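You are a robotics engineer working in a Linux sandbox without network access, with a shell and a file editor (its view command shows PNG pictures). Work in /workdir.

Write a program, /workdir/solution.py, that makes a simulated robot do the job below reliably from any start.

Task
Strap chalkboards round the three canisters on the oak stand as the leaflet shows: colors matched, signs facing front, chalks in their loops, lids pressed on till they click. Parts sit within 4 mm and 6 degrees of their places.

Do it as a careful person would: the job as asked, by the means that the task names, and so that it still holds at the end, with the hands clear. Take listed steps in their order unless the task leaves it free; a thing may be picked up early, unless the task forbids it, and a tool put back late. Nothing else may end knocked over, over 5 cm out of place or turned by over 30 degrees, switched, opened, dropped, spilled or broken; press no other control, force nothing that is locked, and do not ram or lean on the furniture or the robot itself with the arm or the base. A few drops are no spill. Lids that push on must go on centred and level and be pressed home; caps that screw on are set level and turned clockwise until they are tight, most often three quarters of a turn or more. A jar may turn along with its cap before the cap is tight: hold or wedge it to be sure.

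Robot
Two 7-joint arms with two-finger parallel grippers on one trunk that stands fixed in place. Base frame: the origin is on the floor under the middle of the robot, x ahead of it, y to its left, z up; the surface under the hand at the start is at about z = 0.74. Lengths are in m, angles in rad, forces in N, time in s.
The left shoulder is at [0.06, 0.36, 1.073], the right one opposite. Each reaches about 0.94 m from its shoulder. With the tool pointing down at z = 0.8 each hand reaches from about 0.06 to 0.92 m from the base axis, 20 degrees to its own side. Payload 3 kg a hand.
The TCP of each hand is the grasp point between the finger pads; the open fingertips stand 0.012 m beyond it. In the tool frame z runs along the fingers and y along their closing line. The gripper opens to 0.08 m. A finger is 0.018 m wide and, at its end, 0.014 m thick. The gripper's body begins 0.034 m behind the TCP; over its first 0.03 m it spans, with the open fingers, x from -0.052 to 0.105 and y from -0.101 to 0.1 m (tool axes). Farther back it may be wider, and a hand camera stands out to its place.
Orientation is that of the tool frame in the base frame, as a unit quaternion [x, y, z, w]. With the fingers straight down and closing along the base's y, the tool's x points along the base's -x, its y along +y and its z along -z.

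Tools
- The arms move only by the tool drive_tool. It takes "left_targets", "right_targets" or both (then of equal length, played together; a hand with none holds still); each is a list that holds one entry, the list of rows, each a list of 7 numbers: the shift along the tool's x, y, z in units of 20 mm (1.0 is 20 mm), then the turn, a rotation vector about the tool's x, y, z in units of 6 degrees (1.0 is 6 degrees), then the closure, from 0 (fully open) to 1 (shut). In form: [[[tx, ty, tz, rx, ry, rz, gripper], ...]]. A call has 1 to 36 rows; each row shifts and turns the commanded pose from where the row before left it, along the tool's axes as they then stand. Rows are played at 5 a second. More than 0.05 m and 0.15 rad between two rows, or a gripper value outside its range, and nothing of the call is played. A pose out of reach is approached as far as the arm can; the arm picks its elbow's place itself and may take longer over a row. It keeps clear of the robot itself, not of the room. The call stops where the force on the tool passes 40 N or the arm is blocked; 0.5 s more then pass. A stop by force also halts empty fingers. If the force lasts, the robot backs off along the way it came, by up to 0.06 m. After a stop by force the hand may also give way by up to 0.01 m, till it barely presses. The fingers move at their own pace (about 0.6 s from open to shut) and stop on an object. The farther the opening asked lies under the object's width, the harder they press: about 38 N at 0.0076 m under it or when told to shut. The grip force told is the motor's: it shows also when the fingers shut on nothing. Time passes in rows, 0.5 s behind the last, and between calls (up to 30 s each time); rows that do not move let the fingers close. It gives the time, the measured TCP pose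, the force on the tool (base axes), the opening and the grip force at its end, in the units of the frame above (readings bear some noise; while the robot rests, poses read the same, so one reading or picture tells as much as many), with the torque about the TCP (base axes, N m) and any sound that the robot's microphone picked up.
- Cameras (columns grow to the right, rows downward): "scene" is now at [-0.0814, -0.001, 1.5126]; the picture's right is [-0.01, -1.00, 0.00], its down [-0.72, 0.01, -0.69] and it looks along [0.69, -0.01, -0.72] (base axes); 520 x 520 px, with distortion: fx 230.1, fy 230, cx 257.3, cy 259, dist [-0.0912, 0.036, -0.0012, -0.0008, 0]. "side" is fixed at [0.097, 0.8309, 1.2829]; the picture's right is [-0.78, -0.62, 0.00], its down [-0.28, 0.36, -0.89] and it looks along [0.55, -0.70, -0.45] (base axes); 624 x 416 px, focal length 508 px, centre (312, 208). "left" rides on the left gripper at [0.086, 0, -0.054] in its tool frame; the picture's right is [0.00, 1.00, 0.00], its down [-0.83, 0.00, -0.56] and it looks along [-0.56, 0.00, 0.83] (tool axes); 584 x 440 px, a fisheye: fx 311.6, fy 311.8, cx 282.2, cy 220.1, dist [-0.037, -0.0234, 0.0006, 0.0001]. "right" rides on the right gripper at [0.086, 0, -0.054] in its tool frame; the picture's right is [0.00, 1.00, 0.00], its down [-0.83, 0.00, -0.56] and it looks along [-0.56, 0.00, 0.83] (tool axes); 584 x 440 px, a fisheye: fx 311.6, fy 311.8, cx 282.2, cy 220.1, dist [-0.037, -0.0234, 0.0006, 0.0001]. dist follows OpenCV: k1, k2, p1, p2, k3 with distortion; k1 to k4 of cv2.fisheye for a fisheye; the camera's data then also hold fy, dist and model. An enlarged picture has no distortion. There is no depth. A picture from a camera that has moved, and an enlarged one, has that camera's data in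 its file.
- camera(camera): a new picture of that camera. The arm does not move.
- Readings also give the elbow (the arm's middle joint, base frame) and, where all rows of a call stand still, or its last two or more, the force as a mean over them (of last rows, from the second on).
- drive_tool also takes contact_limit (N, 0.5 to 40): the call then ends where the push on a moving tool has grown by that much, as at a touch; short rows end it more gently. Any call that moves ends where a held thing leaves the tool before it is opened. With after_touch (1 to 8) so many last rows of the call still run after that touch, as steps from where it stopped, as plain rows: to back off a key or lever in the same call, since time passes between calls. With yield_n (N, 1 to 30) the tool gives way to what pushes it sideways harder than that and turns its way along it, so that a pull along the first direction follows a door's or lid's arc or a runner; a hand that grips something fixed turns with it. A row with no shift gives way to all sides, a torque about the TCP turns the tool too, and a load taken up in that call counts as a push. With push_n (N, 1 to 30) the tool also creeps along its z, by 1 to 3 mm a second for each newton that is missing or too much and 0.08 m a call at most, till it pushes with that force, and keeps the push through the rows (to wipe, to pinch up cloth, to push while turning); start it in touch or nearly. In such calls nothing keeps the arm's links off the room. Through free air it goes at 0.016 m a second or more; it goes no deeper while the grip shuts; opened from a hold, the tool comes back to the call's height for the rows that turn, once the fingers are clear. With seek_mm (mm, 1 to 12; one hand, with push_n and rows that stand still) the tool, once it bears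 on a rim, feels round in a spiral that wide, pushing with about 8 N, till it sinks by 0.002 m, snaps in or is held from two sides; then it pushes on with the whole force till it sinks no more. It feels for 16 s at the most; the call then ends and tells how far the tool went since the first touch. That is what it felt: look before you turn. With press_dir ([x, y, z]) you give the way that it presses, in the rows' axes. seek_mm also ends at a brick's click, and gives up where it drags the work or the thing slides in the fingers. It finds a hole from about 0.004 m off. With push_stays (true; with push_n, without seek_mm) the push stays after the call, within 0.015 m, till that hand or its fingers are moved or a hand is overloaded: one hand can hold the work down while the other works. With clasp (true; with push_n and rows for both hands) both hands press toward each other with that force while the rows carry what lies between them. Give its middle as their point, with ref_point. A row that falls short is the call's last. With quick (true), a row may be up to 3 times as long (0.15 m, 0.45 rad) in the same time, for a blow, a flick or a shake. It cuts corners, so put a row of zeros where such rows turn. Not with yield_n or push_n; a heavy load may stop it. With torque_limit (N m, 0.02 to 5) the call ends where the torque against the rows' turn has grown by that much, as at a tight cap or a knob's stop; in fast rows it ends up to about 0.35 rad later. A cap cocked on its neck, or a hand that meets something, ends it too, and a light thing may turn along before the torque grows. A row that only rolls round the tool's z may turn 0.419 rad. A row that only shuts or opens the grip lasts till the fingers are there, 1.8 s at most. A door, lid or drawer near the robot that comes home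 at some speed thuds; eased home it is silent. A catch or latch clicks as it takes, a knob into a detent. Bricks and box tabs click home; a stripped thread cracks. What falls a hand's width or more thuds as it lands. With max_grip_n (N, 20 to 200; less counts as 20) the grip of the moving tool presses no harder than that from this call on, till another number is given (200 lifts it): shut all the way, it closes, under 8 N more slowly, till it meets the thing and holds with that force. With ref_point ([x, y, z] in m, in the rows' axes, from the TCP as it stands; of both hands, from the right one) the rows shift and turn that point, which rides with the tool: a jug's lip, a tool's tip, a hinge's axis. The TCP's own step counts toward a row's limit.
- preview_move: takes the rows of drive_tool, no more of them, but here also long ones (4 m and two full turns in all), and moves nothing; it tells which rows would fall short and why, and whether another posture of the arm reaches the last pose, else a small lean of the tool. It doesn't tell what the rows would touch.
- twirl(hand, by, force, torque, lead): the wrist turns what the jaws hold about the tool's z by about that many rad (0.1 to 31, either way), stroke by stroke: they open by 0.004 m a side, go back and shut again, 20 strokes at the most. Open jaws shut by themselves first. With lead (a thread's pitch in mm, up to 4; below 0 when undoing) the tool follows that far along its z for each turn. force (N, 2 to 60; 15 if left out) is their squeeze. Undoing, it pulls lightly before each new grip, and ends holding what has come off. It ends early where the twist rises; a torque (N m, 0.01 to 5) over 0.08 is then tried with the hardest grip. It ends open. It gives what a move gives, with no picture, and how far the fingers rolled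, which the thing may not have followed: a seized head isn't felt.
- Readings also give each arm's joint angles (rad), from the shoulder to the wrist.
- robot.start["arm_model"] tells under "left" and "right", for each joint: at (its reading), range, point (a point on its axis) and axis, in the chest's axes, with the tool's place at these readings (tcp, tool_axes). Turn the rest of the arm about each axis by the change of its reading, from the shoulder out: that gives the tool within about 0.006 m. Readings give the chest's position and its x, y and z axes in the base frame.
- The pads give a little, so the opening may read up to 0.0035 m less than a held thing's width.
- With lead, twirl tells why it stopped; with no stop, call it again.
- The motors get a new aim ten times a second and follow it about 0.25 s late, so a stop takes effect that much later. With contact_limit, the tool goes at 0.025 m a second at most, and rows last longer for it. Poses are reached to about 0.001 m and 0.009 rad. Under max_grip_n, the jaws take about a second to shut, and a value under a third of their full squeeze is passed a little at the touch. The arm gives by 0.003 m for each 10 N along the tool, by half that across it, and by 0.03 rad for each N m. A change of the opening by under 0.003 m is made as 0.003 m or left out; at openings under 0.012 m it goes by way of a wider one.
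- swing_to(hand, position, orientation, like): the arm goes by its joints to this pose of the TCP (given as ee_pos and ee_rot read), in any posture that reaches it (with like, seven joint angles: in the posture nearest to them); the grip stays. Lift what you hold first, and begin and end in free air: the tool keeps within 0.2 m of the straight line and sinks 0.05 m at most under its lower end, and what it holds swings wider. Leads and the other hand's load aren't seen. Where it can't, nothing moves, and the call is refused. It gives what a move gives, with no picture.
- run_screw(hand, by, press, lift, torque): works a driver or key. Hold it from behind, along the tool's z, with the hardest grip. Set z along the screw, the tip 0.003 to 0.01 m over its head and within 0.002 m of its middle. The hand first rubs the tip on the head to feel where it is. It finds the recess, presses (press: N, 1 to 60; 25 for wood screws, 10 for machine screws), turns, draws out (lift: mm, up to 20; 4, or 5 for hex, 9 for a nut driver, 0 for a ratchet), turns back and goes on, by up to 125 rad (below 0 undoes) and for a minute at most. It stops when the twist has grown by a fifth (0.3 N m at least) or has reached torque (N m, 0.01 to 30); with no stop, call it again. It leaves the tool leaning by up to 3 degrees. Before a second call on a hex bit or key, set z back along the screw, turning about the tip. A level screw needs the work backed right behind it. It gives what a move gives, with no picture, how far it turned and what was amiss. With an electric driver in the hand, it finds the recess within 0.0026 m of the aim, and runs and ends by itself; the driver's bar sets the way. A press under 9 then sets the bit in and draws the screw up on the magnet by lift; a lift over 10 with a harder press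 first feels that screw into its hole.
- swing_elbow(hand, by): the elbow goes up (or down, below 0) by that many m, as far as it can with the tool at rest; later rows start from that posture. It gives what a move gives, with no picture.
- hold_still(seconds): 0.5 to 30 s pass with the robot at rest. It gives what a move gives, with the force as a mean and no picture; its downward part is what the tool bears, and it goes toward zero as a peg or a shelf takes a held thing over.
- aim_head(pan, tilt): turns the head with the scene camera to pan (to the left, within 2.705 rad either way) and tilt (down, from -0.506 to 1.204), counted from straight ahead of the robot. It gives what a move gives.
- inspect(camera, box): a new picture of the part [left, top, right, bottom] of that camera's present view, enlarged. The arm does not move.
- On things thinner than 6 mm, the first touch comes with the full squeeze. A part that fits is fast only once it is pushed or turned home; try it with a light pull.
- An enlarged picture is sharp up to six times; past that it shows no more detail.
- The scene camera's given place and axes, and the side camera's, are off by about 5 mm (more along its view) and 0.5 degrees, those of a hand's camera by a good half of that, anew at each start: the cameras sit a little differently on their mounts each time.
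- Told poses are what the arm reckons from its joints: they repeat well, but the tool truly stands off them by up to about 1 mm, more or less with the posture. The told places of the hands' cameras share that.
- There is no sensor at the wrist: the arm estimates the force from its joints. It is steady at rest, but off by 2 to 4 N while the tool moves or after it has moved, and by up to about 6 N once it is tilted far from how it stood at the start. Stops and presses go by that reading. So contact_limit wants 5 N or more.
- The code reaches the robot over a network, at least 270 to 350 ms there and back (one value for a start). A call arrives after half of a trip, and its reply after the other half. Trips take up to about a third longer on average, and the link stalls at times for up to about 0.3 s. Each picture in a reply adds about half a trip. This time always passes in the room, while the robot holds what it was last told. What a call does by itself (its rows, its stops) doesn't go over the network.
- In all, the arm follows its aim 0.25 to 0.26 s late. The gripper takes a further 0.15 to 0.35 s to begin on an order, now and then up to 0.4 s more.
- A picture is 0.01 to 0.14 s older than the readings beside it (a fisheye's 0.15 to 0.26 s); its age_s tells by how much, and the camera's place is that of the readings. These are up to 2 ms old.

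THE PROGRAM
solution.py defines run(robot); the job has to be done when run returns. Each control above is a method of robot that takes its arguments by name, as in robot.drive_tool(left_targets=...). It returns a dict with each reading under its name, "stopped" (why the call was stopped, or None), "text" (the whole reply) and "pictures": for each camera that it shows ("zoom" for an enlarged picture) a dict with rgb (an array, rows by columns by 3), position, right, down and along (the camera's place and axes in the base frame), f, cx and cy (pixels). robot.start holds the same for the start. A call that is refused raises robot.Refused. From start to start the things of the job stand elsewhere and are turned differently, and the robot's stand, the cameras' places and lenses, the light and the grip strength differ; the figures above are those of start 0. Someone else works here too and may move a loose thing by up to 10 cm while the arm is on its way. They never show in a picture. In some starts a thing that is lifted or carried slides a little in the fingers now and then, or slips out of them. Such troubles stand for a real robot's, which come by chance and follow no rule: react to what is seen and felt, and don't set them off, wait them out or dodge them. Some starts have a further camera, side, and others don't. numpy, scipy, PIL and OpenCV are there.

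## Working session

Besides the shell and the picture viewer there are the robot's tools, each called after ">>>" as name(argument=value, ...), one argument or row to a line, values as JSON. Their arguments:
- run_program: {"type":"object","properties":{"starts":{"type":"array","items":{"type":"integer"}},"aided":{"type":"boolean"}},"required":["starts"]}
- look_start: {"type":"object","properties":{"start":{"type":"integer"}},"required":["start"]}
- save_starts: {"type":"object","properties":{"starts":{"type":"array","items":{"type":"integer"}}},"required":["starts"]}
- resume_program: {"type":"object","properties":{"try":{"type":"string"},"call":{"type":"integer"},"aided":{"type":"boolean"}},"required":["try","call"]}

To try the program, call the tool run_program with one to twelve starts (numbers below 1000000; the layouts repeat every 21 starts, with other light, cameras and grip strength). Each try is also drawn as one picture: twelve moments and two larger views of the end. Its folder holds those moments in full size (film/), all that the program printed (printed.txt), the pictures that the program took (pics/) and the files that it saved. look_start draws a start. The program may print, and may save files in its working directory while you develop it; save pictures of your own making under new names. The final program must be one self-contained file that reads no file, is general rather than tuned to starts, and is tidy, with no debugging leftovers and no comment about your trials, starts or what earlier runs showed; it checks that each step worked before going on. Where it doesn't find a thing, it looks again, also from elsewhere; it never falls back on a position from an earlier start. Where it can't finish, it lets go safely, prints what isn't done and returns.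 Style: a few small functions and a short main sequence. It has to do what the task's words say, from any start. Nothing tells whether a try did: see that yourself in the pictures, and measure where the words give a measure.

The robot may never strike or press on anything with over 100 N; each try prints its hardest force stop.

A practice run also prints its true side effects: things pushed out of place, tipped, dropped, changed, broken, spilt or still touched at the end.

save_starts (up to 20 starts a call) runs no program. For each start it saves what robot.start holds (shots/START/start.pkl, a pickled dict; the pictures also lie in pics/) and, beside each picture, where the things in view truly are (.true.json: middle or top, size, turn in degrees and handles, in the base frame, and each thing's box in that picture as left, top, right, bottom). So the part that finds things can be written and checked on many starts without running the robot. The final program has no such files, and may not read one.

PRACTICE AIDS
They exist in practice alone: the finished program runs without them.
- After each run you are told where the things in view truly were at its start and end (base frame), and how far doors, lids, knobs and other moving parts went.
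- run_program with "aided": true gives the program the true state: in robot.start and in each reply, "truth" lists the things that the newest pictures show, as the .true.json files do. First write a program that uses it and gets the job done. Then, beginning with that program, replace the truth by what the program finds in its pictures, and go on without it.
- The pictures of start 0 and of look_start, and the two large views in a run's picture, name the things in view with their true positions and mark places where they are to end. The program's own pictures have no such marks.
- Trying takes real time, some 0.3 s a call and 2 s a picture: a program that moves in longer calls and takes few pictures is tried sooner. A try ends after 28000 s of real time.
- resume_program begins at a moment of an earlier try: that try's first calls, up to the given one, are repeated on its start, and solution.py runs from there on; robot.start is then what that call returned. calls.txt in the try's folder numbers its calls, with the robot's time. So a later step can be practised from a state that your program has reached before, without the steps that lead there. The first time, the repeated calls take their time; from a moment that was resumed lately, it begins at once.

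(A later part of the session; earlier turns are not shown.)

>>> run_program(
  starts=[40,41,42,43,44,45,46,47,48,49,50,51],
  aided=true,
)

```text
start 40: the program ran to its end; ended at 1012 s after 488 calls; force stops 0; side effects: none; picture: runs/019_start40/film.png
truly, at the start (base frame, m): oak stand middle [0.728, -0.132, 0.758], turned -89.0 degrees; green enamel canister middle [0.711, 0.144, 0.785], turned -97.0 degrees; leather strap middle [0.911, -0.407, 0.749], turned -59.0 degrees; green bordered chalkboard middle [0.609, -0.185, 0.8], turned -80.0 degrees; yellow chalk middle [0.582, -0.297, 0.776], turned -93.0 degrees; pink enamel canister middle [0.828, 0.13, 0.785], turned -90.0 degrees; leather strap middle [0.706, -0.467, 0.749], turned -97.0 degrees; pink bordered chalkboard middle [0.573, 0.022, 0.8], turned -80.0 degrees; yellow chalk middle [0.58, -0.337, 0.776], turned -93.0 degrees; blue enamel canister middle [0.571, 0.143, 0.785], turned -86.0 degrees; leather strap middle [0.594, -0.517, 0.749], turned -93.0 degrees; blue bordered chalkboard middle [0.591, -0.082, 0.8], turned -80.0 degrees; yellow chalk middle [0.577, -0.377, 0.776], turned -93.0 degrees; green knobbed lid middle [0.838, 0.268, 0.758], turned -55.0 degrees; pink knobbed lid middle [0.579, 0.282, 0.758], turned 19.0 degrees; blue knobbed lid middle [0.708, 0.269, 0.758], turned 10.0 degrees
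truly, at the end (base frame, m): oak stand middle [0.728, -0.132, 0.758], turned -89.0 degrees; green enamel canister middle [0.722, -0.016, 0.795], turned -107.0 degrees; leather strap middle [0.724, -0.256, 0.811], turned -89.0 degrees; green bordered chalkboard middle [0.669, -0.016, 0.82], turned -88.0 degrees; yellow chalk middle [0.723, -0.068, 0.836], turned -83.0 degrees; pink enamel canister middle [0.725, -0.133, 0.795], turned -111.0 degrees; leather strap middle [0.718, -0.023, 0.811], turned -88.0 degrees; pink bordered chalkboard middle [0.672, -0.134, 0.82], turned -88.0 degrees; yellow chalk middle [0.727, -0.186, 0.836], turned -78.0 degrees; blue enamel canister middle [0.728, -0.248, 0.795], turned -117.0 degrees; leather strap middle [0.721, -0.141, 0.811], turned -88.0 degrees; blue bordered chalkboard middle [0.675, -0.249, 0.82], turned -89.0 degrees; yellow chalk middle [0.728, -0.3, 0.836], turned -92.0 degrees; green knobbed lid middle [0.722, -0.016, 0.851], turned -116.0 degrees; pink knobbed lid middle [0.725, -0.133, 0.851], turned -137.0 degrees; blue knobbed lid middle [0.728, -0.248, 0.851], turned -68.0 degrees
[180 375] Setback: the right arm was stopped: stopped in row 5 (right hand): the held thing left the tool; the commanded pose is now the measured one
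[209 467] Setback: the right arm was stopped: stopped in row 5 (right hand): the held thing left the tool; the commanded pose is now the measured one
[487 1011] The set is complete.

start 41: the program ran to its end; ended at 905 s after 474 calls; force stops 0; side effects: none; picture: runs/019_start41/film.png
truly, at the start (base frame, m): oak stand middle [0.758, 0.024, 0.758], turned -89.0 degrees; green enamel canister middle [0.708, 0.301, 0.785], turned -74.0 degrees; leather strap middle [0.854, -0.287, 0.749], turned -58.0 degrees; green bordered chalkboard middle [0.632, -0.028, 0.8], turned -71.0 degrees; yellow chalk middle [0.567, -0.183, 0.776], turned -87.0 degrees; pink enamel canister middle [0.837, 0.307, 0.785], turned -95.0 degrees; leather strap middle [0.707, -0.275, 0.749], turned -90.0 degrees; pink bordered chalkboard middle [0.564, 0.171, 0.8], turned -71.0 degrees; yellow chalk middle [0.569, -0.223, 0.776], turned -87.0 degrees; blue enamel canister middle [0.562, 0.29, 0.785], turned -91.0 degrees; leather strap middle [0.699, -0.453, 0.749], turned -66.0 degrees; blue bordered chalkboard middle [0.598, 0.072, 0.8], turned -71.0 degrees; yellow chalk middle [0.571, -0.263, 0.776], turned -87.0 degrees; green knobbed lid middle [0.811, 0.454, 0.758], turned 14.0 degrees; pink knobbed lid middle [0.587, 0.411, 0.758], turned -9.0 degrees; blue knobbed lid middle [0.702, 0.422, 0.758], turned 0.0 degrees
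truly, at the end (base frame, m): oak stand middle [0.758, 0.024, 0.758], turned -89.0 degrees; green enamel canister middle [0.753, 0.14, 0.795], turned -56.0 degrees; leather strap middle [0.753, -0.101, 0.811], turned -89.0 degrees; green bordered chalkboard middle [0.701, 0.138, 0.82], turned -89.0 degrees; yellow chalk middle [0.755, 0.087, 0.836], turned -10.0 degrees; pink enamel canister middle [0.755, 0.024, 0.795], turned -143.0 degrees; leather strap middle [0.75, 0.131, 0.811], turned -89.0 degrees; pink bordered chalkboard middle [0.703, 0.024, 0.82], turned -89.0 degrees; yellow chalk middle [0.757, -0.146, 0.836], turned -79.0 degrees; blue enamel canister middle [0.756, -0.092, 0.795], turned -124.0 degrees; leather strap middle [0.752, 0.016, 0.811], turned -89.0 degrees; blue bordered chalkboard middle [0.704, -0.094, 0.82], turned -89.0 degrees; yellow chalk middle [0.757, -0.029, 0.836], turned -79.0 degrees; green knobbed lid middle [0.753, 0.14, 0.851], turned 18.0 degrees; pink knobbed lid middle [0.755, 0.024, 0.851], turned -115.0 degrees; blue knobbed lid middle [0.756, -0.092, 0.851], turned -163.0 degrees
[56 141] Setback: the canister (green) is not where it was seen
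[473 904] The set is complete.

start 42: the program ran to its end; ended at 917 s after 460 calls; force stops 0; side effects: none; picture: runs/019_start42/film.png
truly, at the start (base frame, m): oak stand middle [0.781, 0.02, 0.758], turned -93.0 degrees; green enamel canister middle [0.716, 0.286, 0.785], turned -95.0 degrees; leather strap middle [0.872, -0.291, 0.749], turned -96.0 degrees; green bordered chalkboard middle [0.555, -0.04, 0.8], turned -95.0 degrees; yellow chalk middle [0.569, -0.149, 0.776], turned -101.0 degrees; pink enamel canister middle [0.906, 0.312, 0.785], turned -89.0 degrees; leather strap middle [0.737, -0.292, 0.749], turned -77.0 degrees; pink bordered chalkboard middle [0.571, 0.169, 0.8], turned -95.0 degrees; yellow chalk middle [0.561, -0.189, 0.776], turned -101.0 degrees; blue enamel canister middle [0.589, 0.299, 0.785], turned -86.0 degrees; leather strap middle [0.703, -0.439, 0.749], turned -79.0 degrees; blue bordered chalkboard middle [0.563, 0.065, 0.8], turned -95.0 degrees; yellow chalk middle [0.554, -0.228, 0.776], turned -101.0 degrees; green knobbed lid middle [0.897, 0.445, 0.758], turned -13.0 degrees; pink knobbed lid middle [0.587, 0.438, 0.758], turned 2.0 degrees; blue knobbed lid middle [0.778, 0.443, 0.758], turned -11.0 degrees
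truly, at the end (base frame, m): oak stand middle [0.781, 0.02, 0.758], turned -93.0 degrees; green enamel canister middle [0.783, 0.135, 0.795], turned -98.0 degrees; leather strap middle [0.779, 0.127, 0.811], turned -93.0 degrees; green bordered chalkboard middle [0.731, 0.136, 0.82], turned -93.0 degrees; yellow chalk middle [0.769, -0.15, 0.836], turned -107.0 degrees; pink enamel canister middle [0.778, 0.019, 0.795], turned -158.0 degrees; leather strap middle [0.773, 0.011, 0.811], turned -93.0 degrees; pink bordered chalkboard middle [0.725, 0.022, 0.82], turned -93.0 degrees; yellow chalk middle [0.782, 0.081, 0.836], turned -44.0 degrees; blue enamel canister middle [0.772, -0.096, 0.795], turned -92.0 degrees; leather strap middle [0.768, -0.105, 0.811], turned -94.0 degrees; blue bordered chalkboard middle [0.72, -0.094, 0.82], turned -94.0 degrees; yellow chalk middle [0.774, -0.034, 0.836], turned -114.0 degrees; green knobbed lid middle [0.783, 0.135, 0.851], turned 49.0 degrees; pink knobbed lid middle [0.778, 0.019, 0.851], turned -140.0 degrees; blue knobbed lid middle [0.772, -0.096, 0.851], turned -147.0 degrees
[56 143] Setback: the canister (green) is not where it was seen
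[459 917] The set is complete.

start 43: the program ran to its end; ended at 845 s after 434 calls; force stops 0; side effects: none; picture: runs/019_start43/film.png
truly, at the start (base frame, m): oak stand middle [0.8, 0.019, 0.758], turned -97.0 degrees; green enamel canister middle [0.715, 0.302, 0.785], turned -92.0 degrees; leather strap middle [0.932, -0.268, 0.749], turned -121.0 degrees; green bordered chalkboard middle [0.642, -0.038, 0.8], turned -95.0 degrees; yellow chalk middle [0.578, -0.149, 0.776], turned -90.0 degrees; pink enamel canister middle [0.825, 0.293, 0.785], turned -89.0 degrees; leather strap middle [0.785, -0.307, 0.749], turned -102.0 degrees; pink bordered chalkboard middle [0.66, 0.172, 0.8], turned -95.0 degrees; yellow chalk middle [0.578, -0.189, 0.776], turned -90.0 degrees; blue enamel canister middle [0.597, 0.297, 0.785], turned -106.0 degrees; leather strap middle [0.637, -0.383, 0.749], turned -102.0 degrees; blue bordered chalkboard middle [0.651, 0.067, 0.8], turned -95.0 degrees; yellow chalk middle [0.578, -0.229, 0.776], turned -90.0 degrees; green knobbed lid middle [0.854, 0.458, 0.758], turned 11.0 degrees; pink knobbed lid middle [0.59, 0.449, 0.758], turned -6.0 degrees; blue knobbed lid middle [0.718, 0.443, 0.758], turned 17.0 degrees
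truly, at the end (base frame, m): oak stand middle [0.8, 0.018, 0.758], turned -97.0 degrees; green enamel canister middle [0.811, 0.133, 0.795], turned -135.0 degrees; leather strap middle [0.778, -0.103, 0.811], turned -96.0 degrees; green bordered chalkboard middle [0.759, 0.14, 0.82], turned -96.0 degrees; yellow chalk middle [0.806, 0.081, 0.836], turned -25.0 degrees; pink enamel canister middle [0.797, 0.019, 0.795], turned -99.0 degrees; leather strap middle [0.807, 0.126, 0.811], turned -96.0 degrees; pink bordered chalkboard middle [0.745, 0.024, 0.82], turned -96.0 degrees; yellow chalk middle [0.778, -0.149, 0.836], turned -94.0 degrees; blue enamel canister middle [0.783, -0.096, 0.795], turned -130.0 degrees; leather strap middle [0.792, 0.012, 0.811], turned -96.0 degrees; blue bordered chalkboard middle [0.731, -0.091, 0.82], turned -96.0 degrees; yellow chalk middle [0.791, -0.032, 0.836], turned -125.0 degrees; green knobbed lid middle [0.811, 0.133, 0.851], turned 22.0 degrees; pink knobbed lid middle [0.797, 0.019, 0.851], turned -152.0 degrees; blue knobbed lid middle [0.783, -0.096, 0.851], turned -123.0 degrees
[433 844] The set is complete.

start 44: the program ran to its end; ended at 962 s after 508 calls; force stops 0; side effects: none; picture: runs/019_start44/film.png
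truly, at the start (base frame, m): oak stand middle [0.791, -0.169, 0.758], turned -97.0 degrees; green enamel canister middle [0.713, 0.102, 0.785], turned -86.0 degrees; leather strap middle [0.81, -0.492, 0.749], turned -93.0 degrees; green bordered chalkboard middle [0.639, -0.258, 0.8], turned -87.0 degrees; yellow chalk middle [0.551, -0.367, 0.776], turned -77.0 degrees; pink enamel canister middle [0.875, 0.105, 0.785], turned -105.0 degrees; leather strap middle [0.681, -0.46, 0.749], turned -97.0 degrees; pink bordered chalkboard middle [0.629, -0.048, 0.8], turned -87.0 degrees; yellow chalk middle [0.56, -0.406, 0.776], turned -77.0 degrees; blue enamel canister middle [0.576, 0.102, 0.785], turned -111.0 degrees; leather strap middle [0.708, -0.65, 0.749], turned -90.0 degrees; blue bordered chalkboard middle [0.634, -0.153, 0.8], turned -87.0 degrees; yellow chalk middle [0.569, -0.445, 0.776], turned -77.0 degrees; green knobbed lid middle [0.836, 0.243, 0.758], turned 97.0 degrees; pink knobbed lid middle [0.596, 0.281, 0.758], turned 78.0 degrees; blue knobbed lid middle [0.728, 0.215, 0.758], turned 8.0 degrees
truly, at the end (base frame, m): oak stand middle [0.791, -0.169, 0.758], turned -97.0 degrees; green enamel canister middle [0.801, -0.055, 0.795], turned -99.0 degrees; leather strap middle [0.782, -0.176, 0.811], turned -97.0 degrees; green bordered chalkboard middle [0.749, -0.047, 0.82], turned -97.0 degrees; yellow chalk middle [0.795, -0.106, 0.836], turned -66.0 degrees; pink enamel canister middle [0.787, -0.168, 0.795], turned -179.0 degrees; leather strap middle [0.796, -0.062, 0.811], turned -97.0 degrees; pink bordered chalkboard middle [0.735, -0.162, 0.82], turned -97.0 degrees; yellow chalk middle [0.781, -0.221, 0.836], turned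 -68.0 degrees; blue enamel canister middle [0.774, -0.284, 0.795], turned -145.0 degrees; leather strap middle [0.77, -0.292, 0.811], turned -97.0 degrees; blue bordered chalkboard middle [0.724, -0.278, 0.82], turned -97.0 degrees; yellow chalk middle [0.768, -0.337, 0.836], turned -65.0 degrees; green knobbed lid middle [0.801, -0.055, 0.851], turned 44.0 degrees; pink knobbed lid middle [0.787, -0.168, 0.851], turned -27.0 degrees; blue knobbed lid middle [0.774, -0.284, 0.851], turned -29.0 degrees
[56 140] Setback: the canister (green) is not where it was seen
[85 207] Setback: the left arm was stopped: stopped in row 5 (left hand): the held thing left the tool; the commanded pose is now the measured one
[507 962] The set is complete.

start 45: the program ran to its end; ended at 1005 s after 497 calls; force stops 0; side effects: none; picture: runs/019_start45/film.png
truly, at the start (base frame, m): oak stand middle [0.735, -0.014, 0.758], turned -98.0 degrees; green enamel canister middle [0.654, 0.254, 0.785], turned -94.0 degrees; leather strap middle [0.827, -0.296, 0.749], turned -97.0 degrees; green bordered chalkboard middle [0.569, -0.083, 0.8], turned -79.0 degrees; yellow chalk middle [0.523, -0.237, 0.776], turned -106.0 degrees; pink enamel canister middle [0.768, 0.249, 0.785], turned -97.0 degrees; leather strap middle [0.696, -0.313, 0.749], turned -104.0 degrees; pink bordered chalkboard middle [0.53, 0.124, 0.8], turned -79.0 degrees; yellow chalk middle [0.512, -0.275, 0.776], turned -106.0 degrees; blue enamel canister middle [0.529, 0.246, 0.785], turned -84.0 degrees; leather strap middle [0.541, -0.448, 0.749], turned -90.0 degrees; blue bordered chalkboard middle [0.549, 0.02, 0.8], turned -79.0 degrees; yellow chalk middle [0.501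, -0.313, 0.776], turned -106.0 degrees; green knobbed lid middle [0.801, 0.397, 0.758], turned -22.0 degrees; pink knobbed lid middle [0.539, 0.405, 0.758], turned 117.0 degrees; blue knobbed lid middle [0.675, 0.387, 0.758], turned 36.0 degrees
truly, at the end (base frame, m): oak stand middle [0.735, -0.014, 0.758], turned -98.0 degrees; green enamel canister middle [0.748, 0.101, 0.795], turned -107.0 degrees; leather strap middle [0.712, -0.137, 0.811], turned -96.0 degrees; green bordered chalkboard middle [0.696, 0.107, 0.82], turned -97.0 degrees; yellow chalk middle [0.742, 0.05, 0.836], turned -47.0 degrees; pink enamel canister middle [0.731, -0.014, 0.795], turned -123.0 degrees; leather strap middle [0.744, 0.094, 0.811], turned -97.0 degrees; pink bordered chalkboard middle [0.679, -0.006, 0.82], turned -98.0 degrees; yellow chalk middle [0.711, -0.182, 0.836], turned -88.0 degrees; blue enamel canister middle [0.717, -0.128, 0.795], turned -129.0 degrees; leather strap middle [0.726, -0.021, 0.811], turned -98.0 degrees; blue bordered chalkboard middle [0.665, -0.124, 0.82], turned -96.0 degrees; yellow chalk middle [0.724, -0.067, 0.836], turned -86.0 degrees; green knobbed lid middle [0.748, 0.101, 0.851], turned -68.0 degrees; pink knobbed lid middle [0.731, -0.014, 0.851], turned 106.0 degrees; blue knobbed lid middle [0.717, -0.128, 0.851], turned -142.0 degrees
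[184 373] Setback: the right arm was stopped: stopped in row 5 (right hand): the held thing left the tool; the commanded pose is now the measured one
[334 675] Setback: the fingers did not get the lid (pink)
[388 801] Setback: the left arm was stopped: stopped in row 5 (left hand): the held thing left the tool; the commanded pose is now the measured one
[496 1004] The set is complete.

start 46: the program ran to its end; ended at 801 s after 428 calls; force stops 0; side effects: none; picture: runs/019_start46/film.png
truly, at the start (base frame, m): oak stand middle [0.776, -0.073, 0.758], turned -89.0 degrees; green enamel canister middle [0.655, 0.188, 0.785], turned -90.0 degrees; leather strap middle [0.893, -0.349, 0.749], turned -76.0 degrees; green bordered chalkboard middle [0.575, -0.136, 0.8], turned -95.0 degrees; yellow chalk middle [0.498, -0.232, 0.776], turned -93.0 degrees; pink enamel canister middle [0.778, 0.192, 0.785], turned 146.0 degrees; leather strap middle [0.726, -0.339, 0.749], turned -96.0 degrees; pink bordered chalkboard middle [0.595, 0.073, 0.8], turned -95.0 degrees; yellow chalk middle [0.496, -0.272, 0.776], turned -93.0 degrees; blue enamel canister middle [0.55, 0.212, 0.785], turned -90.0 degrees; leather strap middle [0.546, -0.442, 0.749], turned -65.0 degrees; blue bordered chalkboard middle [0.585, -0.031, 0.8], turned -95.0 degrees; yellow chalk middle [0.494, -0.312, 0.776], turned -93.0 degrees; green knobbed lid middle [0.783, 0.343, 0.758], turned 2.0 degrees; pink knobbed lid middle [0.551, 0.349, 0.758], turned 5.0 degrees; blue knobbed lid middle [0.669, 0.366, 0.758], turned -9.0 degrees
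truly, at the end (base frame, m): oak stand middle [0.777, -0.073, 0.758], turned -89.0 degrees; green enamel canister middle [0.771, 0.044, 0.795], turned -118.0 degrees; leather strap middle [0.772, -0.197, 0.811], turned -91.0 degrees; green bordered chalkboard middle [0.72, 0.043, 0.82], turned -90.0 degrees; yellow chalk middle [0.775, -0.242, 0.836], turned -98.0 degrees; pink enamel canister middle [0.774, -0.073, 0.795], turned 131.0 degrees; leather strap middle [0.768, 0.036, 0.811], turned -90.0 degrees; pink bordered chalkboard middle [0.722, -0.073, 0.82], turned -89.0 degrees; yellow chalk middle [0.775, -0.125, 0.836], turned -78.0 degrees; blue enamel canister middle [0.775, -0.189, 0.795], turned -129.0 degrees; leather strap middle [0.77, -0.08, 0.811], turned -89.0 degrees; blue bordered chalkboard middle [0.723, -0.189, 0.82], turned -91.0 degrees; yellow chalk middle [0.772, -0.008, 0.836], turned -111.0 degrees; green knobbed lid middle [0.771, 0.044, 0.851], turned -80.0 degrees; pink knobbed lid middle [0.774, -0.073, 0.851], turned -158.0 degrees; blue knobbed lid middle [0.775, -0.189, 0.851], turned -34.0 degrees
[427 800] The set is complete.

start 47: the program ran to its end; ended at 931 s after 485 calls; force stops 0; side effects: none; picture: runs/019_start47/film.png
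truly, at the start (base frame, m): oak stand middle [0.803, -0.06, 0.758], turned -89.0 degrees; green enamel canister middle [0.695, 0.189, 0.785], turned -93.0 degrees; leather strap middle [0.862, -0.342, 0.749], turned -21.0 degrees; green bordered chalkboard middle [0.646, -0.138, 0.8], turned -94.0 degrees; yellow chalk middle [0.556, -0.275, 0.776], turned -85.0 degrees; pink enamel canister middle [0.806, 0.19, 0.785], turned -90.0 degrees; leather strap middle [0.713, -0.375, 0.749], turned -109.0 degrees; pink bordered chalkboard middle [0.659, 0.072, 0.8], turned -94.0 degrees; yellow chalk middle [0.559, -0.315, 0.776], turned -85.0 degrees; blue enamel canister middle [0.585, 0.188, 0.785], turned -90.0 degrees; leather strap middle [0.613, -0.506, 0.749], turned -109.0 degrees; blue bordered chalkboard middle [0.652, -0.033, 0.8], turned -94.0 degrees; yellow chalk middle [0.562, -0.355, 0.776], turned -85.0 degrees; green knobbed lid middle [0.869, 0.349, 0.758], turned 0.0 degrees; pink knobbed lid middle [0.573, 0.31, 0.758], turned 94.0 degrees; blue knobbed lid middle [0.705, 0.316, 0.758], turned 4.0 degrees
truly, at the end (base frame, m): oak stand middle [0.803, -0.06, 0.758], turned -89.0 degrees; green enamel canister middle [0.799, 0.055, 0.795], turned -136.0 degrees; leather strap middle [0.797, -0.184, 0.811], turned -90.0 degrees; green bordered chalkboard middle [0.746, 0.055, 0.82], turned -90.0 degrees; yellow chalk middle [0.801, -0.229, 0.836], turned -77.0 degrees; pink enamel canister middle [0.801, -0.06, 0.795], turned -88.0 degrees; leather strap middle [0.795, 0.047, 0.811], turned -90.0 degrees; pink bordered chalkboard middle [0.75, -0.06, 0.82], turned -90.0 degrees; yellow chalk middle [0.802, -0.112, 0.836], turned -89.0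 degrees; blue enamel canister middle [0.801, -0.176, 0.795], turned -125.0 degrees; leather strap middle [0.798, -0.068, 0.811], turned -90.0 degrees; blue bordered chalkboard middle [0.748, -0.176, 0.82], turned -90.0 degrees; yellow chalk middle [0.799, 0.003, 0.836], turned -101.0 degrees; green knobbed lid middle [0.799, 0.055, 0.851], turned -5.0 degrees; pink knobbed lid middle [0.801, -0.06, 0.851], turned -66.0 degrees; blue knobbed lid middle [0.801, -0.176, 0.851], turned -90.0 degrees
[344 660] Setback: the left arm was stopped: stopped in row 10 (left hand): the held thing left the tool; the commanded pose is now the measured one
[373 723] Setback: the right arm was stopped: stopped in row 5 (right hand): the held thing left the tool; the commanded pose is now the measured one
[484 930] The set is complete.

start 48: the program ran to its end; ended at 815 s after 432 calls; force stops 0; side effects: none; picture: runs/019_start48/film.png
truly, at the start (base frame, m): oak stand middle [0.722, -0.084, 0.758], turned -103.0 degrees; green enamel canister middle [0.657, 0.197, 0.785], turned -95.0 degrees; leather strap middle [0.905, -0.341, 0.749], turned -106.0 degrees; green bordered chalkboard middle [0.5, -0.142, 0.8], turned -90.0 degrees; yellow chalk middle [0.513, -0.239, 0.776], turned -83.0 degrees; pink enamel canister middle [0.771, 0.19, 0.785], turned -88.0 degrees; leather strap middle [0.736, -0.423, 0.749], turned -111.0 degrees; pink bordered chalkboard middle [0.499, 0.068, 0.8], turned -90.0 degrees; yellow chalk middle [0.517, -0.279, 0.776], turned -83.0 degrees; blue enamel canister middle [0.535, 0.186, 0.785], turned -90.0 degrees; leather strap middle [0.584, -0.508, 0.749], turned -58.0 degrees; blue bordered chalkboard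 middle [0.499, -0.037, 0.8], turned -90.0 degrees; yellow chalk middle [0.522, -0.319, 0.776], turned -83.0 degrees; green knobbed lid middle [0.835, 0.321, 0.758], turned -31.0 degrees; pink knobbed lid middle [0.537, 0.345, 0.758], turned 0.0 degrees; blue knobbed lid middle [0.665, 0.316, 0.758], turned -24.0 degrees
truly, at the end (base frame, m): oak stand middle [0.722, -0.084, 0.758], turned -103.0 degrees; green enamel canister middle [0.746, 0.03, 0.795], turned -110.0 degrees; leather strap middle [0.688, -0.203, 0.811], turned -103.0 degrees; green bordered chalkboard middle [0.695, 0.04, 0.82], turned -102.0 degrees; yellow chalk middle [0.682, -0.247, 0.836], turned -74.0 degrees; pink enamel canister middle [0.72, -0.083, 0.795], turned -144.0 degrees; leather strap middle [0.741, 0.023, 0.811], turned -102.0 degrees; pink bordered chalkboard middle [0.67, -0.072, 0.82], turned -102.0 degrees; yellow chalk middle [0.71, -0.135, 0.836], turned -70.0 degrees; blue enamel canister middle [0.694, -0.196, 0.795], turned -127.0 degrees; leather strap middle [0.715, -0.09, 0.811], turned -102.0 degrees; blue bordered chalkboard middle [0.643, -0.185, 0.82], turned -103.0 degrees; yellow chalk middle [0.736, -0.022, 0.836], turned -52.0 degrees; green knobbed lid middle [0.746, 0.03, 0.851], turned -33.0 degrees; pink knobbed lid middle [0.72, -0.083, 0.851], turned -147.0 degrees; blue knobbed lid middle [0.694, -0.196, 0.851], turned -180.0 degrees
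[106 219] Setback: the canister (blue) is not where it was seen
[431 815] The set is complete.

start 49: the program ran to its end; ended at 863 s after 456 calls; force stops 0; side effects: none; picture: runs/019_start49/film.png
truly, at the start (base frame, m): oak stand middle [0.823, 0.036, 0.758], turned -87.0 degrees; green enamel canister middle [0.694, 0.29, 0.785], turned -87.0 degrees; leather strap middle [0.842, -0.3, 0.749], turned -76.0 degrees; green bordered chalkboard middle [0.602, -0.037, 0.8], turned -97.0 degrees; yellow chalk middle [0.578, -0.173, 0.776], turned -109.0 degrees; pink enamel canister middle [0.841, 0.29, 0.785], turned -98.0 degrees; leather strap middle [0.687, -0.243, 0.749], turned -94.0 degrees; pink bordered chalkboard middle [0.627, 0.171, 0.8], turned -97.0 degrees; yellow chalk middle [0.565, -0.211, 0.776], turned -109.0 degrees; blue enamel canister middle [0.576, 0.304, 0.785], turned -93.0 degrees; leather strap middle [0.637, -0.441, 0.749], turned -78.0 degrees; blue bordered chalkboard middle [0.614, 0.067, 0.8], turned -97.0 degrees; yellow chalk middle [0.552, -0.249, 0.776], turned -109.0 degrees; green knobbed lid middle [0.902, 0.413, 0.758], turned 1.0 degrees; pink knobbed lid middle [0.598, 0.442, 0.758], turned 5.0 degrees; blue knobbed lid middle [0.741, 0.416, 0.758], turned -15.0 degrees
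truly, at the end (base frame, m): oak stand middle [0.824, 0.036, 0.758], turned -87.0 degrees; green enamel canister middle [0.814, 0.151, 0.795], turned -120.0 degrees; leather strap middle [0.811, 0.143, 0.811], turned -85.0 degrees; green bordered chalkboard middle [0.762, 0.148, 0.82], turned -85.0 degrees; yellow chalk middle [0.819, 0.1, 0.836], turned -34.0 degrees; pink enamel canister middle [0.82, 0.035, 0.795], turned -113.0 degrees; leather strap middle [0.817, 0.028, 0.811], turned -86.0 degrees; pink bordered chalkboard middle [0.768, 0.033, 0.82], turned -86.0 degrees; yellow chalk middle [0.83, -0.132, 0.836], turned -147.0 degrees; blue enamel canister middle [0.827, -0.081, 0.795], turned -124.0 degrees; leather strap middle [0.823, -0.089, 0.811], turned -86.0 degrees; blue bordered chalkboard middle [0.775, -0.085, 0.82], turned -86.0 degrees; yellow chalk middle [0.824, -0.016, 0.836], turned -129.0 degrees; green knobbed lid middle [0.814, 0.151, 0.851], turned 42.0 degrees; pink knobbed lid middle [0.82, 0.035, 0.851], turned -145.0 degrees; blue knobbed lid middle [0.827, -0.081, 0.851], turned -144.0 degrees
[455 862] The set is complete.

start 50: the program ran to its end; ended at 856 s after 432 calls; force stops 0; side effects: none; picture: runs/019_start50/film.png
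truly, at the start (base frame, m): oak stand middle [0.718, -0.19, 0.758], turned -76.0 degrees; green enamel canister middle [0.655, 0.087, 0.785], turned -86.0 degrees; leather strap middle [0.773, -0.468, 0.749], turned -103.0 degrees; green bordered chalkboard middle [0.54, -0.253, 0.8], turned -89.0 degrees; yellow chalk middle [0.527, -0.363, 0.776], turned -86.0 degrees; pink enamel canister middle [0.796, 0.102, 0.785], turned -88.0 degrees; leather strap middle [0.635, -0.463, 0.749], turned -97.0 degrees; pink bordered chalkboard middle [0.535, -0.043, 0.8], turned -89.0 degrees; yellow chalk middle [0.531, -0.403, 0.776], turned -86.0 degrees; blue enamel canister middle [0.533, 0.098, 0.785], turned -88.0 degrees; leather strap middle [0.687, -0.629, 0.749], turned -51.0 degrees; blue bordered chalkboard middle [0.538, -0.148, 0.8], turned -89.0 degrees; yellow chalk middle [0.534, -0.443, 0.776], turned -86.0 degrees; green knobbed lid middle [0.869, 0.225, 0.758], turned 23.0 degrees; pink knobbed lid middle [0.526, 0.22, 0.758], turned -20.0 degrees; blue knobbed lid middle [0.684, 0.229, 0.758], turned -26.0 degrees
truly, at the end (base frame, m): oak stand middle [0.718, -0.19, 0.758], turned -76.0 degrees; green enamel canister middle [0.686, -0.078, 0.795], turned -92.0 degrees; leather strap middle [0.742, -0.312, 0.811], turned -76.0 degrees; green bordered chalkboard middle [0.635, -0.091, 0.82], turned -75.0 degrees; yellow chalk middle [0.699, -0.129, 0.836], turned -70.0 degrees; pink enamel canister middle [0.715, -0.191, 0.795], turned -122.0 degrees; leather strap middle [0.713, -0.2, 0.811], turned -75.0 degrees; pink bordered chalkboard middle [0.664, -0.204, 0.82], turned -75.0 degrees; yellow chalk middle [0.727, -0.242, 0.836], turned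 -71.0 degrees; blue enamel canister middle [0.744, -0.304, 0.795], turned -113.0 degrees; leather strap middle [0.684, -0.087, 0.811], turned -75.0 degrees; blue bordered chalkboard middle [0.693, -0.316, 0.82], turned -76.0 degrees; yellow chalk middle [0.757, -0.354, 0.836], turned -78.0 degrees; green knobbed lid middle [0.686, -0.078, 0.851], turned -35.0 degrees; pink knobbed lid middle [0.715, -0.191, 0.851], turned -101.0 degrees; blue knobbed lid middle [0.744, -0.304, 0.851], turned -177.0 degrees
[78 177] Setback: the canister (pink) is not where it was seen
[431 855] The set is complete.

start 51: the program ran to its end; ended at 1009 s after 499 calls; force stops 0; side effects: none; picture: runs/019_start51/film.png
truly, at the start (base frame, m): oak stand middle [0.69, -0.143, 0.758], turned -85.0 degrees; green enamel canister middle [0.644, 0.147, 0.785], turned -90.0 degrees; leather strap middle [0.849, -0.323, 0.749], turned -178.0 degrees; green bordered chalkboard middle [0.563, -0.194, 0.8], turned -89.0 degrees; yellow chalk middle [0.517, -0.288, 0.776], turned -94.0 degrees; pink enamel canister middle [0.795, 0.116, 0.785], turned -98.0 degrees; leather strap middle [0.698, -0.441, 0.749], turned -89.0 degrees; pink bordered chalkboard middle [0.559, 0.016, 0.8], turned -89.0 degrees; yellow chalk middle [0.514, -0.327, 0.776], turned -94.0 degrees; blue enamel canister middle [0.525, 0.147, 0.785], turned -94.0 degrees; leather strap middle [0.566, -0.539, 0.749], turned -74.0 degrees; blue bordered chalkboard middle [0.561, -0.089, 0.8], turned -89.0 degrees; yellow chalk middle [0.511, -0.367, 0.776], turned -94.0 degrees; green knobbed lid middle [0.828, 0.283, 0.758], turned -35.0 degrees; pink knobbed lid middle [0.542, 0.27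, 0.758], turned -22.0 degrees; blue knobbed lid middle [0.673, 0.302, 0.758], turned -6.0 degrees
truly, at the end (base frame, m): oak stand middle [0.691, -0.143, 0.758], turned -85.0 degrees; green enamel canister middle [0.677, -0.028, 0.795], turned -111.0 degrees; leather strap middle [0.695, -0.269, 0.811], turned -84.0 degrees; green bordered chalkboard middle [0.624, -0.033, 0.82], turned -85.0 degrees; yellow chalk middle [0.703, -0.313, 0.836], turned -89.0 degrees; pink enamel canister middle [0.686, -0.144, 0.795], turned -174.0 degrees; leather strap middle [0.673, -0.036, 0.811], turned -85.0 degrees; pink bordered chalkboard middle [0.634, -0.151, 0.82], turned -85.0 degrees; yellow chalk middle [0.691, -0.197, 0.836], turned -75.0 degrees; blue enamel canister middle [0.698, -0.26, 0.795], turned -135.0 degrees; leather strap middle [0.683, -0.153, 0.811], turned -85.0 degrees; blue bordered chalkboard middle [0.646, -0.266, 0.82], turned -84.0 degrees; yellow chalk middle [0.611, -0.153, 0.745], turned 176.0 degrees; green knobbed lid middle [0.677, -0.028, 0.851], turned -110.0 degrees; pink knobbed lid middle [0.686, -0.144, 0.851], turned 178.0 degrees; blue knobbed lid middle [0.698, -0.26, 0.851], turned -68.0 degrees
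[302 600] Setback: the left arm was stopped: stopped in row 4 (left hand): the held thing left the tool; the commanded pose is now the measured one
[400 794] Setback: the right arm was stopped: stopped in row 13 (right hand): the held thing left the tool; the commanded pose is now the measured one
[419 831] Setback: no hand can take the chalk (green) to its place
[481 957] Setback: no hand can take the chalk (green) to its place
[498 997] Setback: no hand can take the chalk (green) to its place
[498 997] Not done: chalk (green)
```

```bash
cd /workdir
cp -r src dev/src_run019; python3 dev/sum.py runs/019_start* | cut -c1-330; grep -h "HUNT" runs/019_start*/log.txt | sed 's/   */ /g' | cut -c1-110
```

```text
019_start40 worst 1.5 16 seen; car 2.0/0/0 stp 2.3/1/0 chd 1.3/1/3 chk 2.5/0/0 lid 2.0/0/0
     180 strap-b !!SLIP | 209 strap-b !!SLIP
019_start41 worst 1.2 16 seen; car 1.0/0/0 stp 2.3/0/0 chd 1.7/0/3 chk 2.1/0/0 lid 1.0/0/0
     56 canist-g !!canister (green) is not where it was seen | 139 canist-b CATCH6
019_start42 worst 3.3 16 seen; car 1.6/0/0 stp 2.2/1/0 chd 2.8/1/3 chk 3.0/0/0 lid 1.6/0/0
     56 canist-g !!canister (green) is not where it was seen
019_start43 worst 1.0 16 seen; car 1.3/0/0 stp 2.3/1/0 chd 1.2/1/3 chk 2.5/0/0 lid 1.3/0/0
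019_start44 worst 2.2 16 seen; car 1.6/0/0 stp 2.6/0/0 chd 3.1/0/3 chk 1.9/0/0 lid 1.6/0/0
     56 canist-g !!canister (green) is not where it was seen | 85 canist-g !!SLIP
019_start45 worst 1.3 16 seen; car 2.1/0/0 stp 2.8/2/0 chd 3.5/2/3 chk 3.8/0/0 lid 2.1/0/0
     113 canist-b CATCH6 | 184 strap-b !!SLIP | 334 lid-p !!fingers did not get the lid (pink) | 388 lid-b !!SLIP
019_start46 worst 1.4 16 seen; car 1.1/0/0 stp 2.1/2/0 chd 1.7/2/3 chk 1.7/0/0 lid 1.1/0/0
019_start47 worst 1.8 16 seen; car 2.2/0/0 stp 3.3/1/0 chd 3.4/1/3 chk 2.2/0/0 lid 2.2/0/0
     223 chalkb-g SLID[-0,5,-0] | 344 lid-b !!SLIP | 373 lid-b !!SLIP
019_start48 worst 1.4 16 seen; car 2.0/0/0 stp 3.1/1/0 chd 2.9/1/3 chk 3.8/0/0 lid 2.0/0/0
     106 canist-b !!canister (blue) is not where it was seen
019_start49 worst 1.8 16 seen; car 1.3/0/0 stp 1.3/2/0 chd 2.5/2/3 chk 2.5/0/0 lid 1.3/0/0
     117 canist-b CATCH7 | 122 canist-b CATCH6
019_start50 worst 1.9 16 seen; car 1.9/0/0 stp 2.2/1/0 chd 1.6/1/3 chk 2.2/0/0 lid 1.9/0/0
     78 canist-p !!canister (pink) is not where it was seen
019_start51 worst 1.5 16 seen; car 1.4/0/0 stp 2.0/1/0 chd 3.2/1/3 chk 128.9/0/90 lid 1.4/0/0
     227 chalkb-p SLID[-0,8,0] | 275 lid-g SLID[1,7,0] | 302 lid-p !!SLIP | 400 chalk-g !!SLIP | 419 chalk-g !!Setback: no hand can take the chalk (green) to its place | 481 chalk-g !!Setback: no hand can take the chalk (green) to its place | 498 chalk-g !!Setback: no hand can take the chalk (green) to its place | 498 chalk-g !!
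[199 440.5] HUNT strap (blue) [ 907.55 -407.15 749.8 ] tilt 1 az -138 cpu 36.9
[228 536.8] HUNT strap (blue) [ 903.19 -406.26 748.84] tilt 0 az 17 cpu 45.1
[ 75 189.2] HUNT canister (green) [667.19 325.14 785.24] tilt 0 az -106 cpu 16.4
[ 75 208.9] HUNT canister (green) [799.64 323.11 784.91] tilt 0 az -76 cpu 50.7
[ 75 186.7] HUNT canister (green) [774.95 117.94 785.64] tilt 0 az -119 cpu 12.3
[104 273.4] HUNT canister (green) [728.18 106.52 785.57] tilt 0 az -70 cpu 50.9
[203 437.3] HUNT strap (blue) [ 826.89 -292.12 749.66] tilt 0 az 175 cpu 26.7
[353 736.2] HUNT lid (pink) [581.39 431.41 757.9 ] tilt 0 az 154 cpu 31.3
[407 840.3] HUNT lid (blue) [674.22 390.16 757.84] tilt 0 az -147 cpu 7.9
[363 702.0] HUNT lid (blue) [626.79 218.55 757.76] tilt 1 az -35 cpu 9.9
[392 764.2] HUNT lid (blue) [628.85 221.7 757.63] tilt 0 az -45 cpu 8.8
[125 266.3] HUNT canister (blue) [589.94 227.27 784.59] tilt 0 az -21 cpu 15.5
[ 97 226.6] HUNT canister (pink) [813.93 51.99 785.08] tilt 0 az -117 cpu 16.4
[321 641.2] HUNT lid (pink) [545.27 269.8 757.86] tilt 0 az -19 cpu 11.5
[419 831.0] HUNT chalk (green) [ 610.25 -154.05 745.47] tilt 91 az -94 cpu 2.7
[481 956.6] HUNT chalk (green) [ 610.41 -153.8 745.38] tilt 90 az -94 cpu 3.1
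[498 996.8] HUNT chalk (green) [ 610.41 -153.8 745.37] tilt 90 az -94 cpu 2.9
```

```bash
cd /workdir; wc -l src/*.py; ls dev
```

```text
  310 src/1_model.py
  194 src/2_vision.py
  123 src/3_arm.py
  136 src/4_plan.py
  306 src/5_find.py
  236 src/6_job.py
 1305 total
ba.py
ba1.py
ba2.py
ba3.py
ba4.py
ba5.py
build.sh
col.py
debug.py
dimmodels.py
dims.py
drop.py
drops.py
drops2.py
e1.py
e2.py
e3.py
e4.py
ev.sh
falltest.py
heads.py
headtest.py
hosttest.py
layouts.py
leaf.py
lib.py
lying.pkl
lyingplan.py
mk.sh
mounts.pkl
off.py
plantest.py
sheet.py
show.py
slips.sh
solution_run011_debug.py
solution_run012_debug.py
src_ctx5
src_run014
src_run019
sub.py
sum.py
top.sh
yaws.py
```

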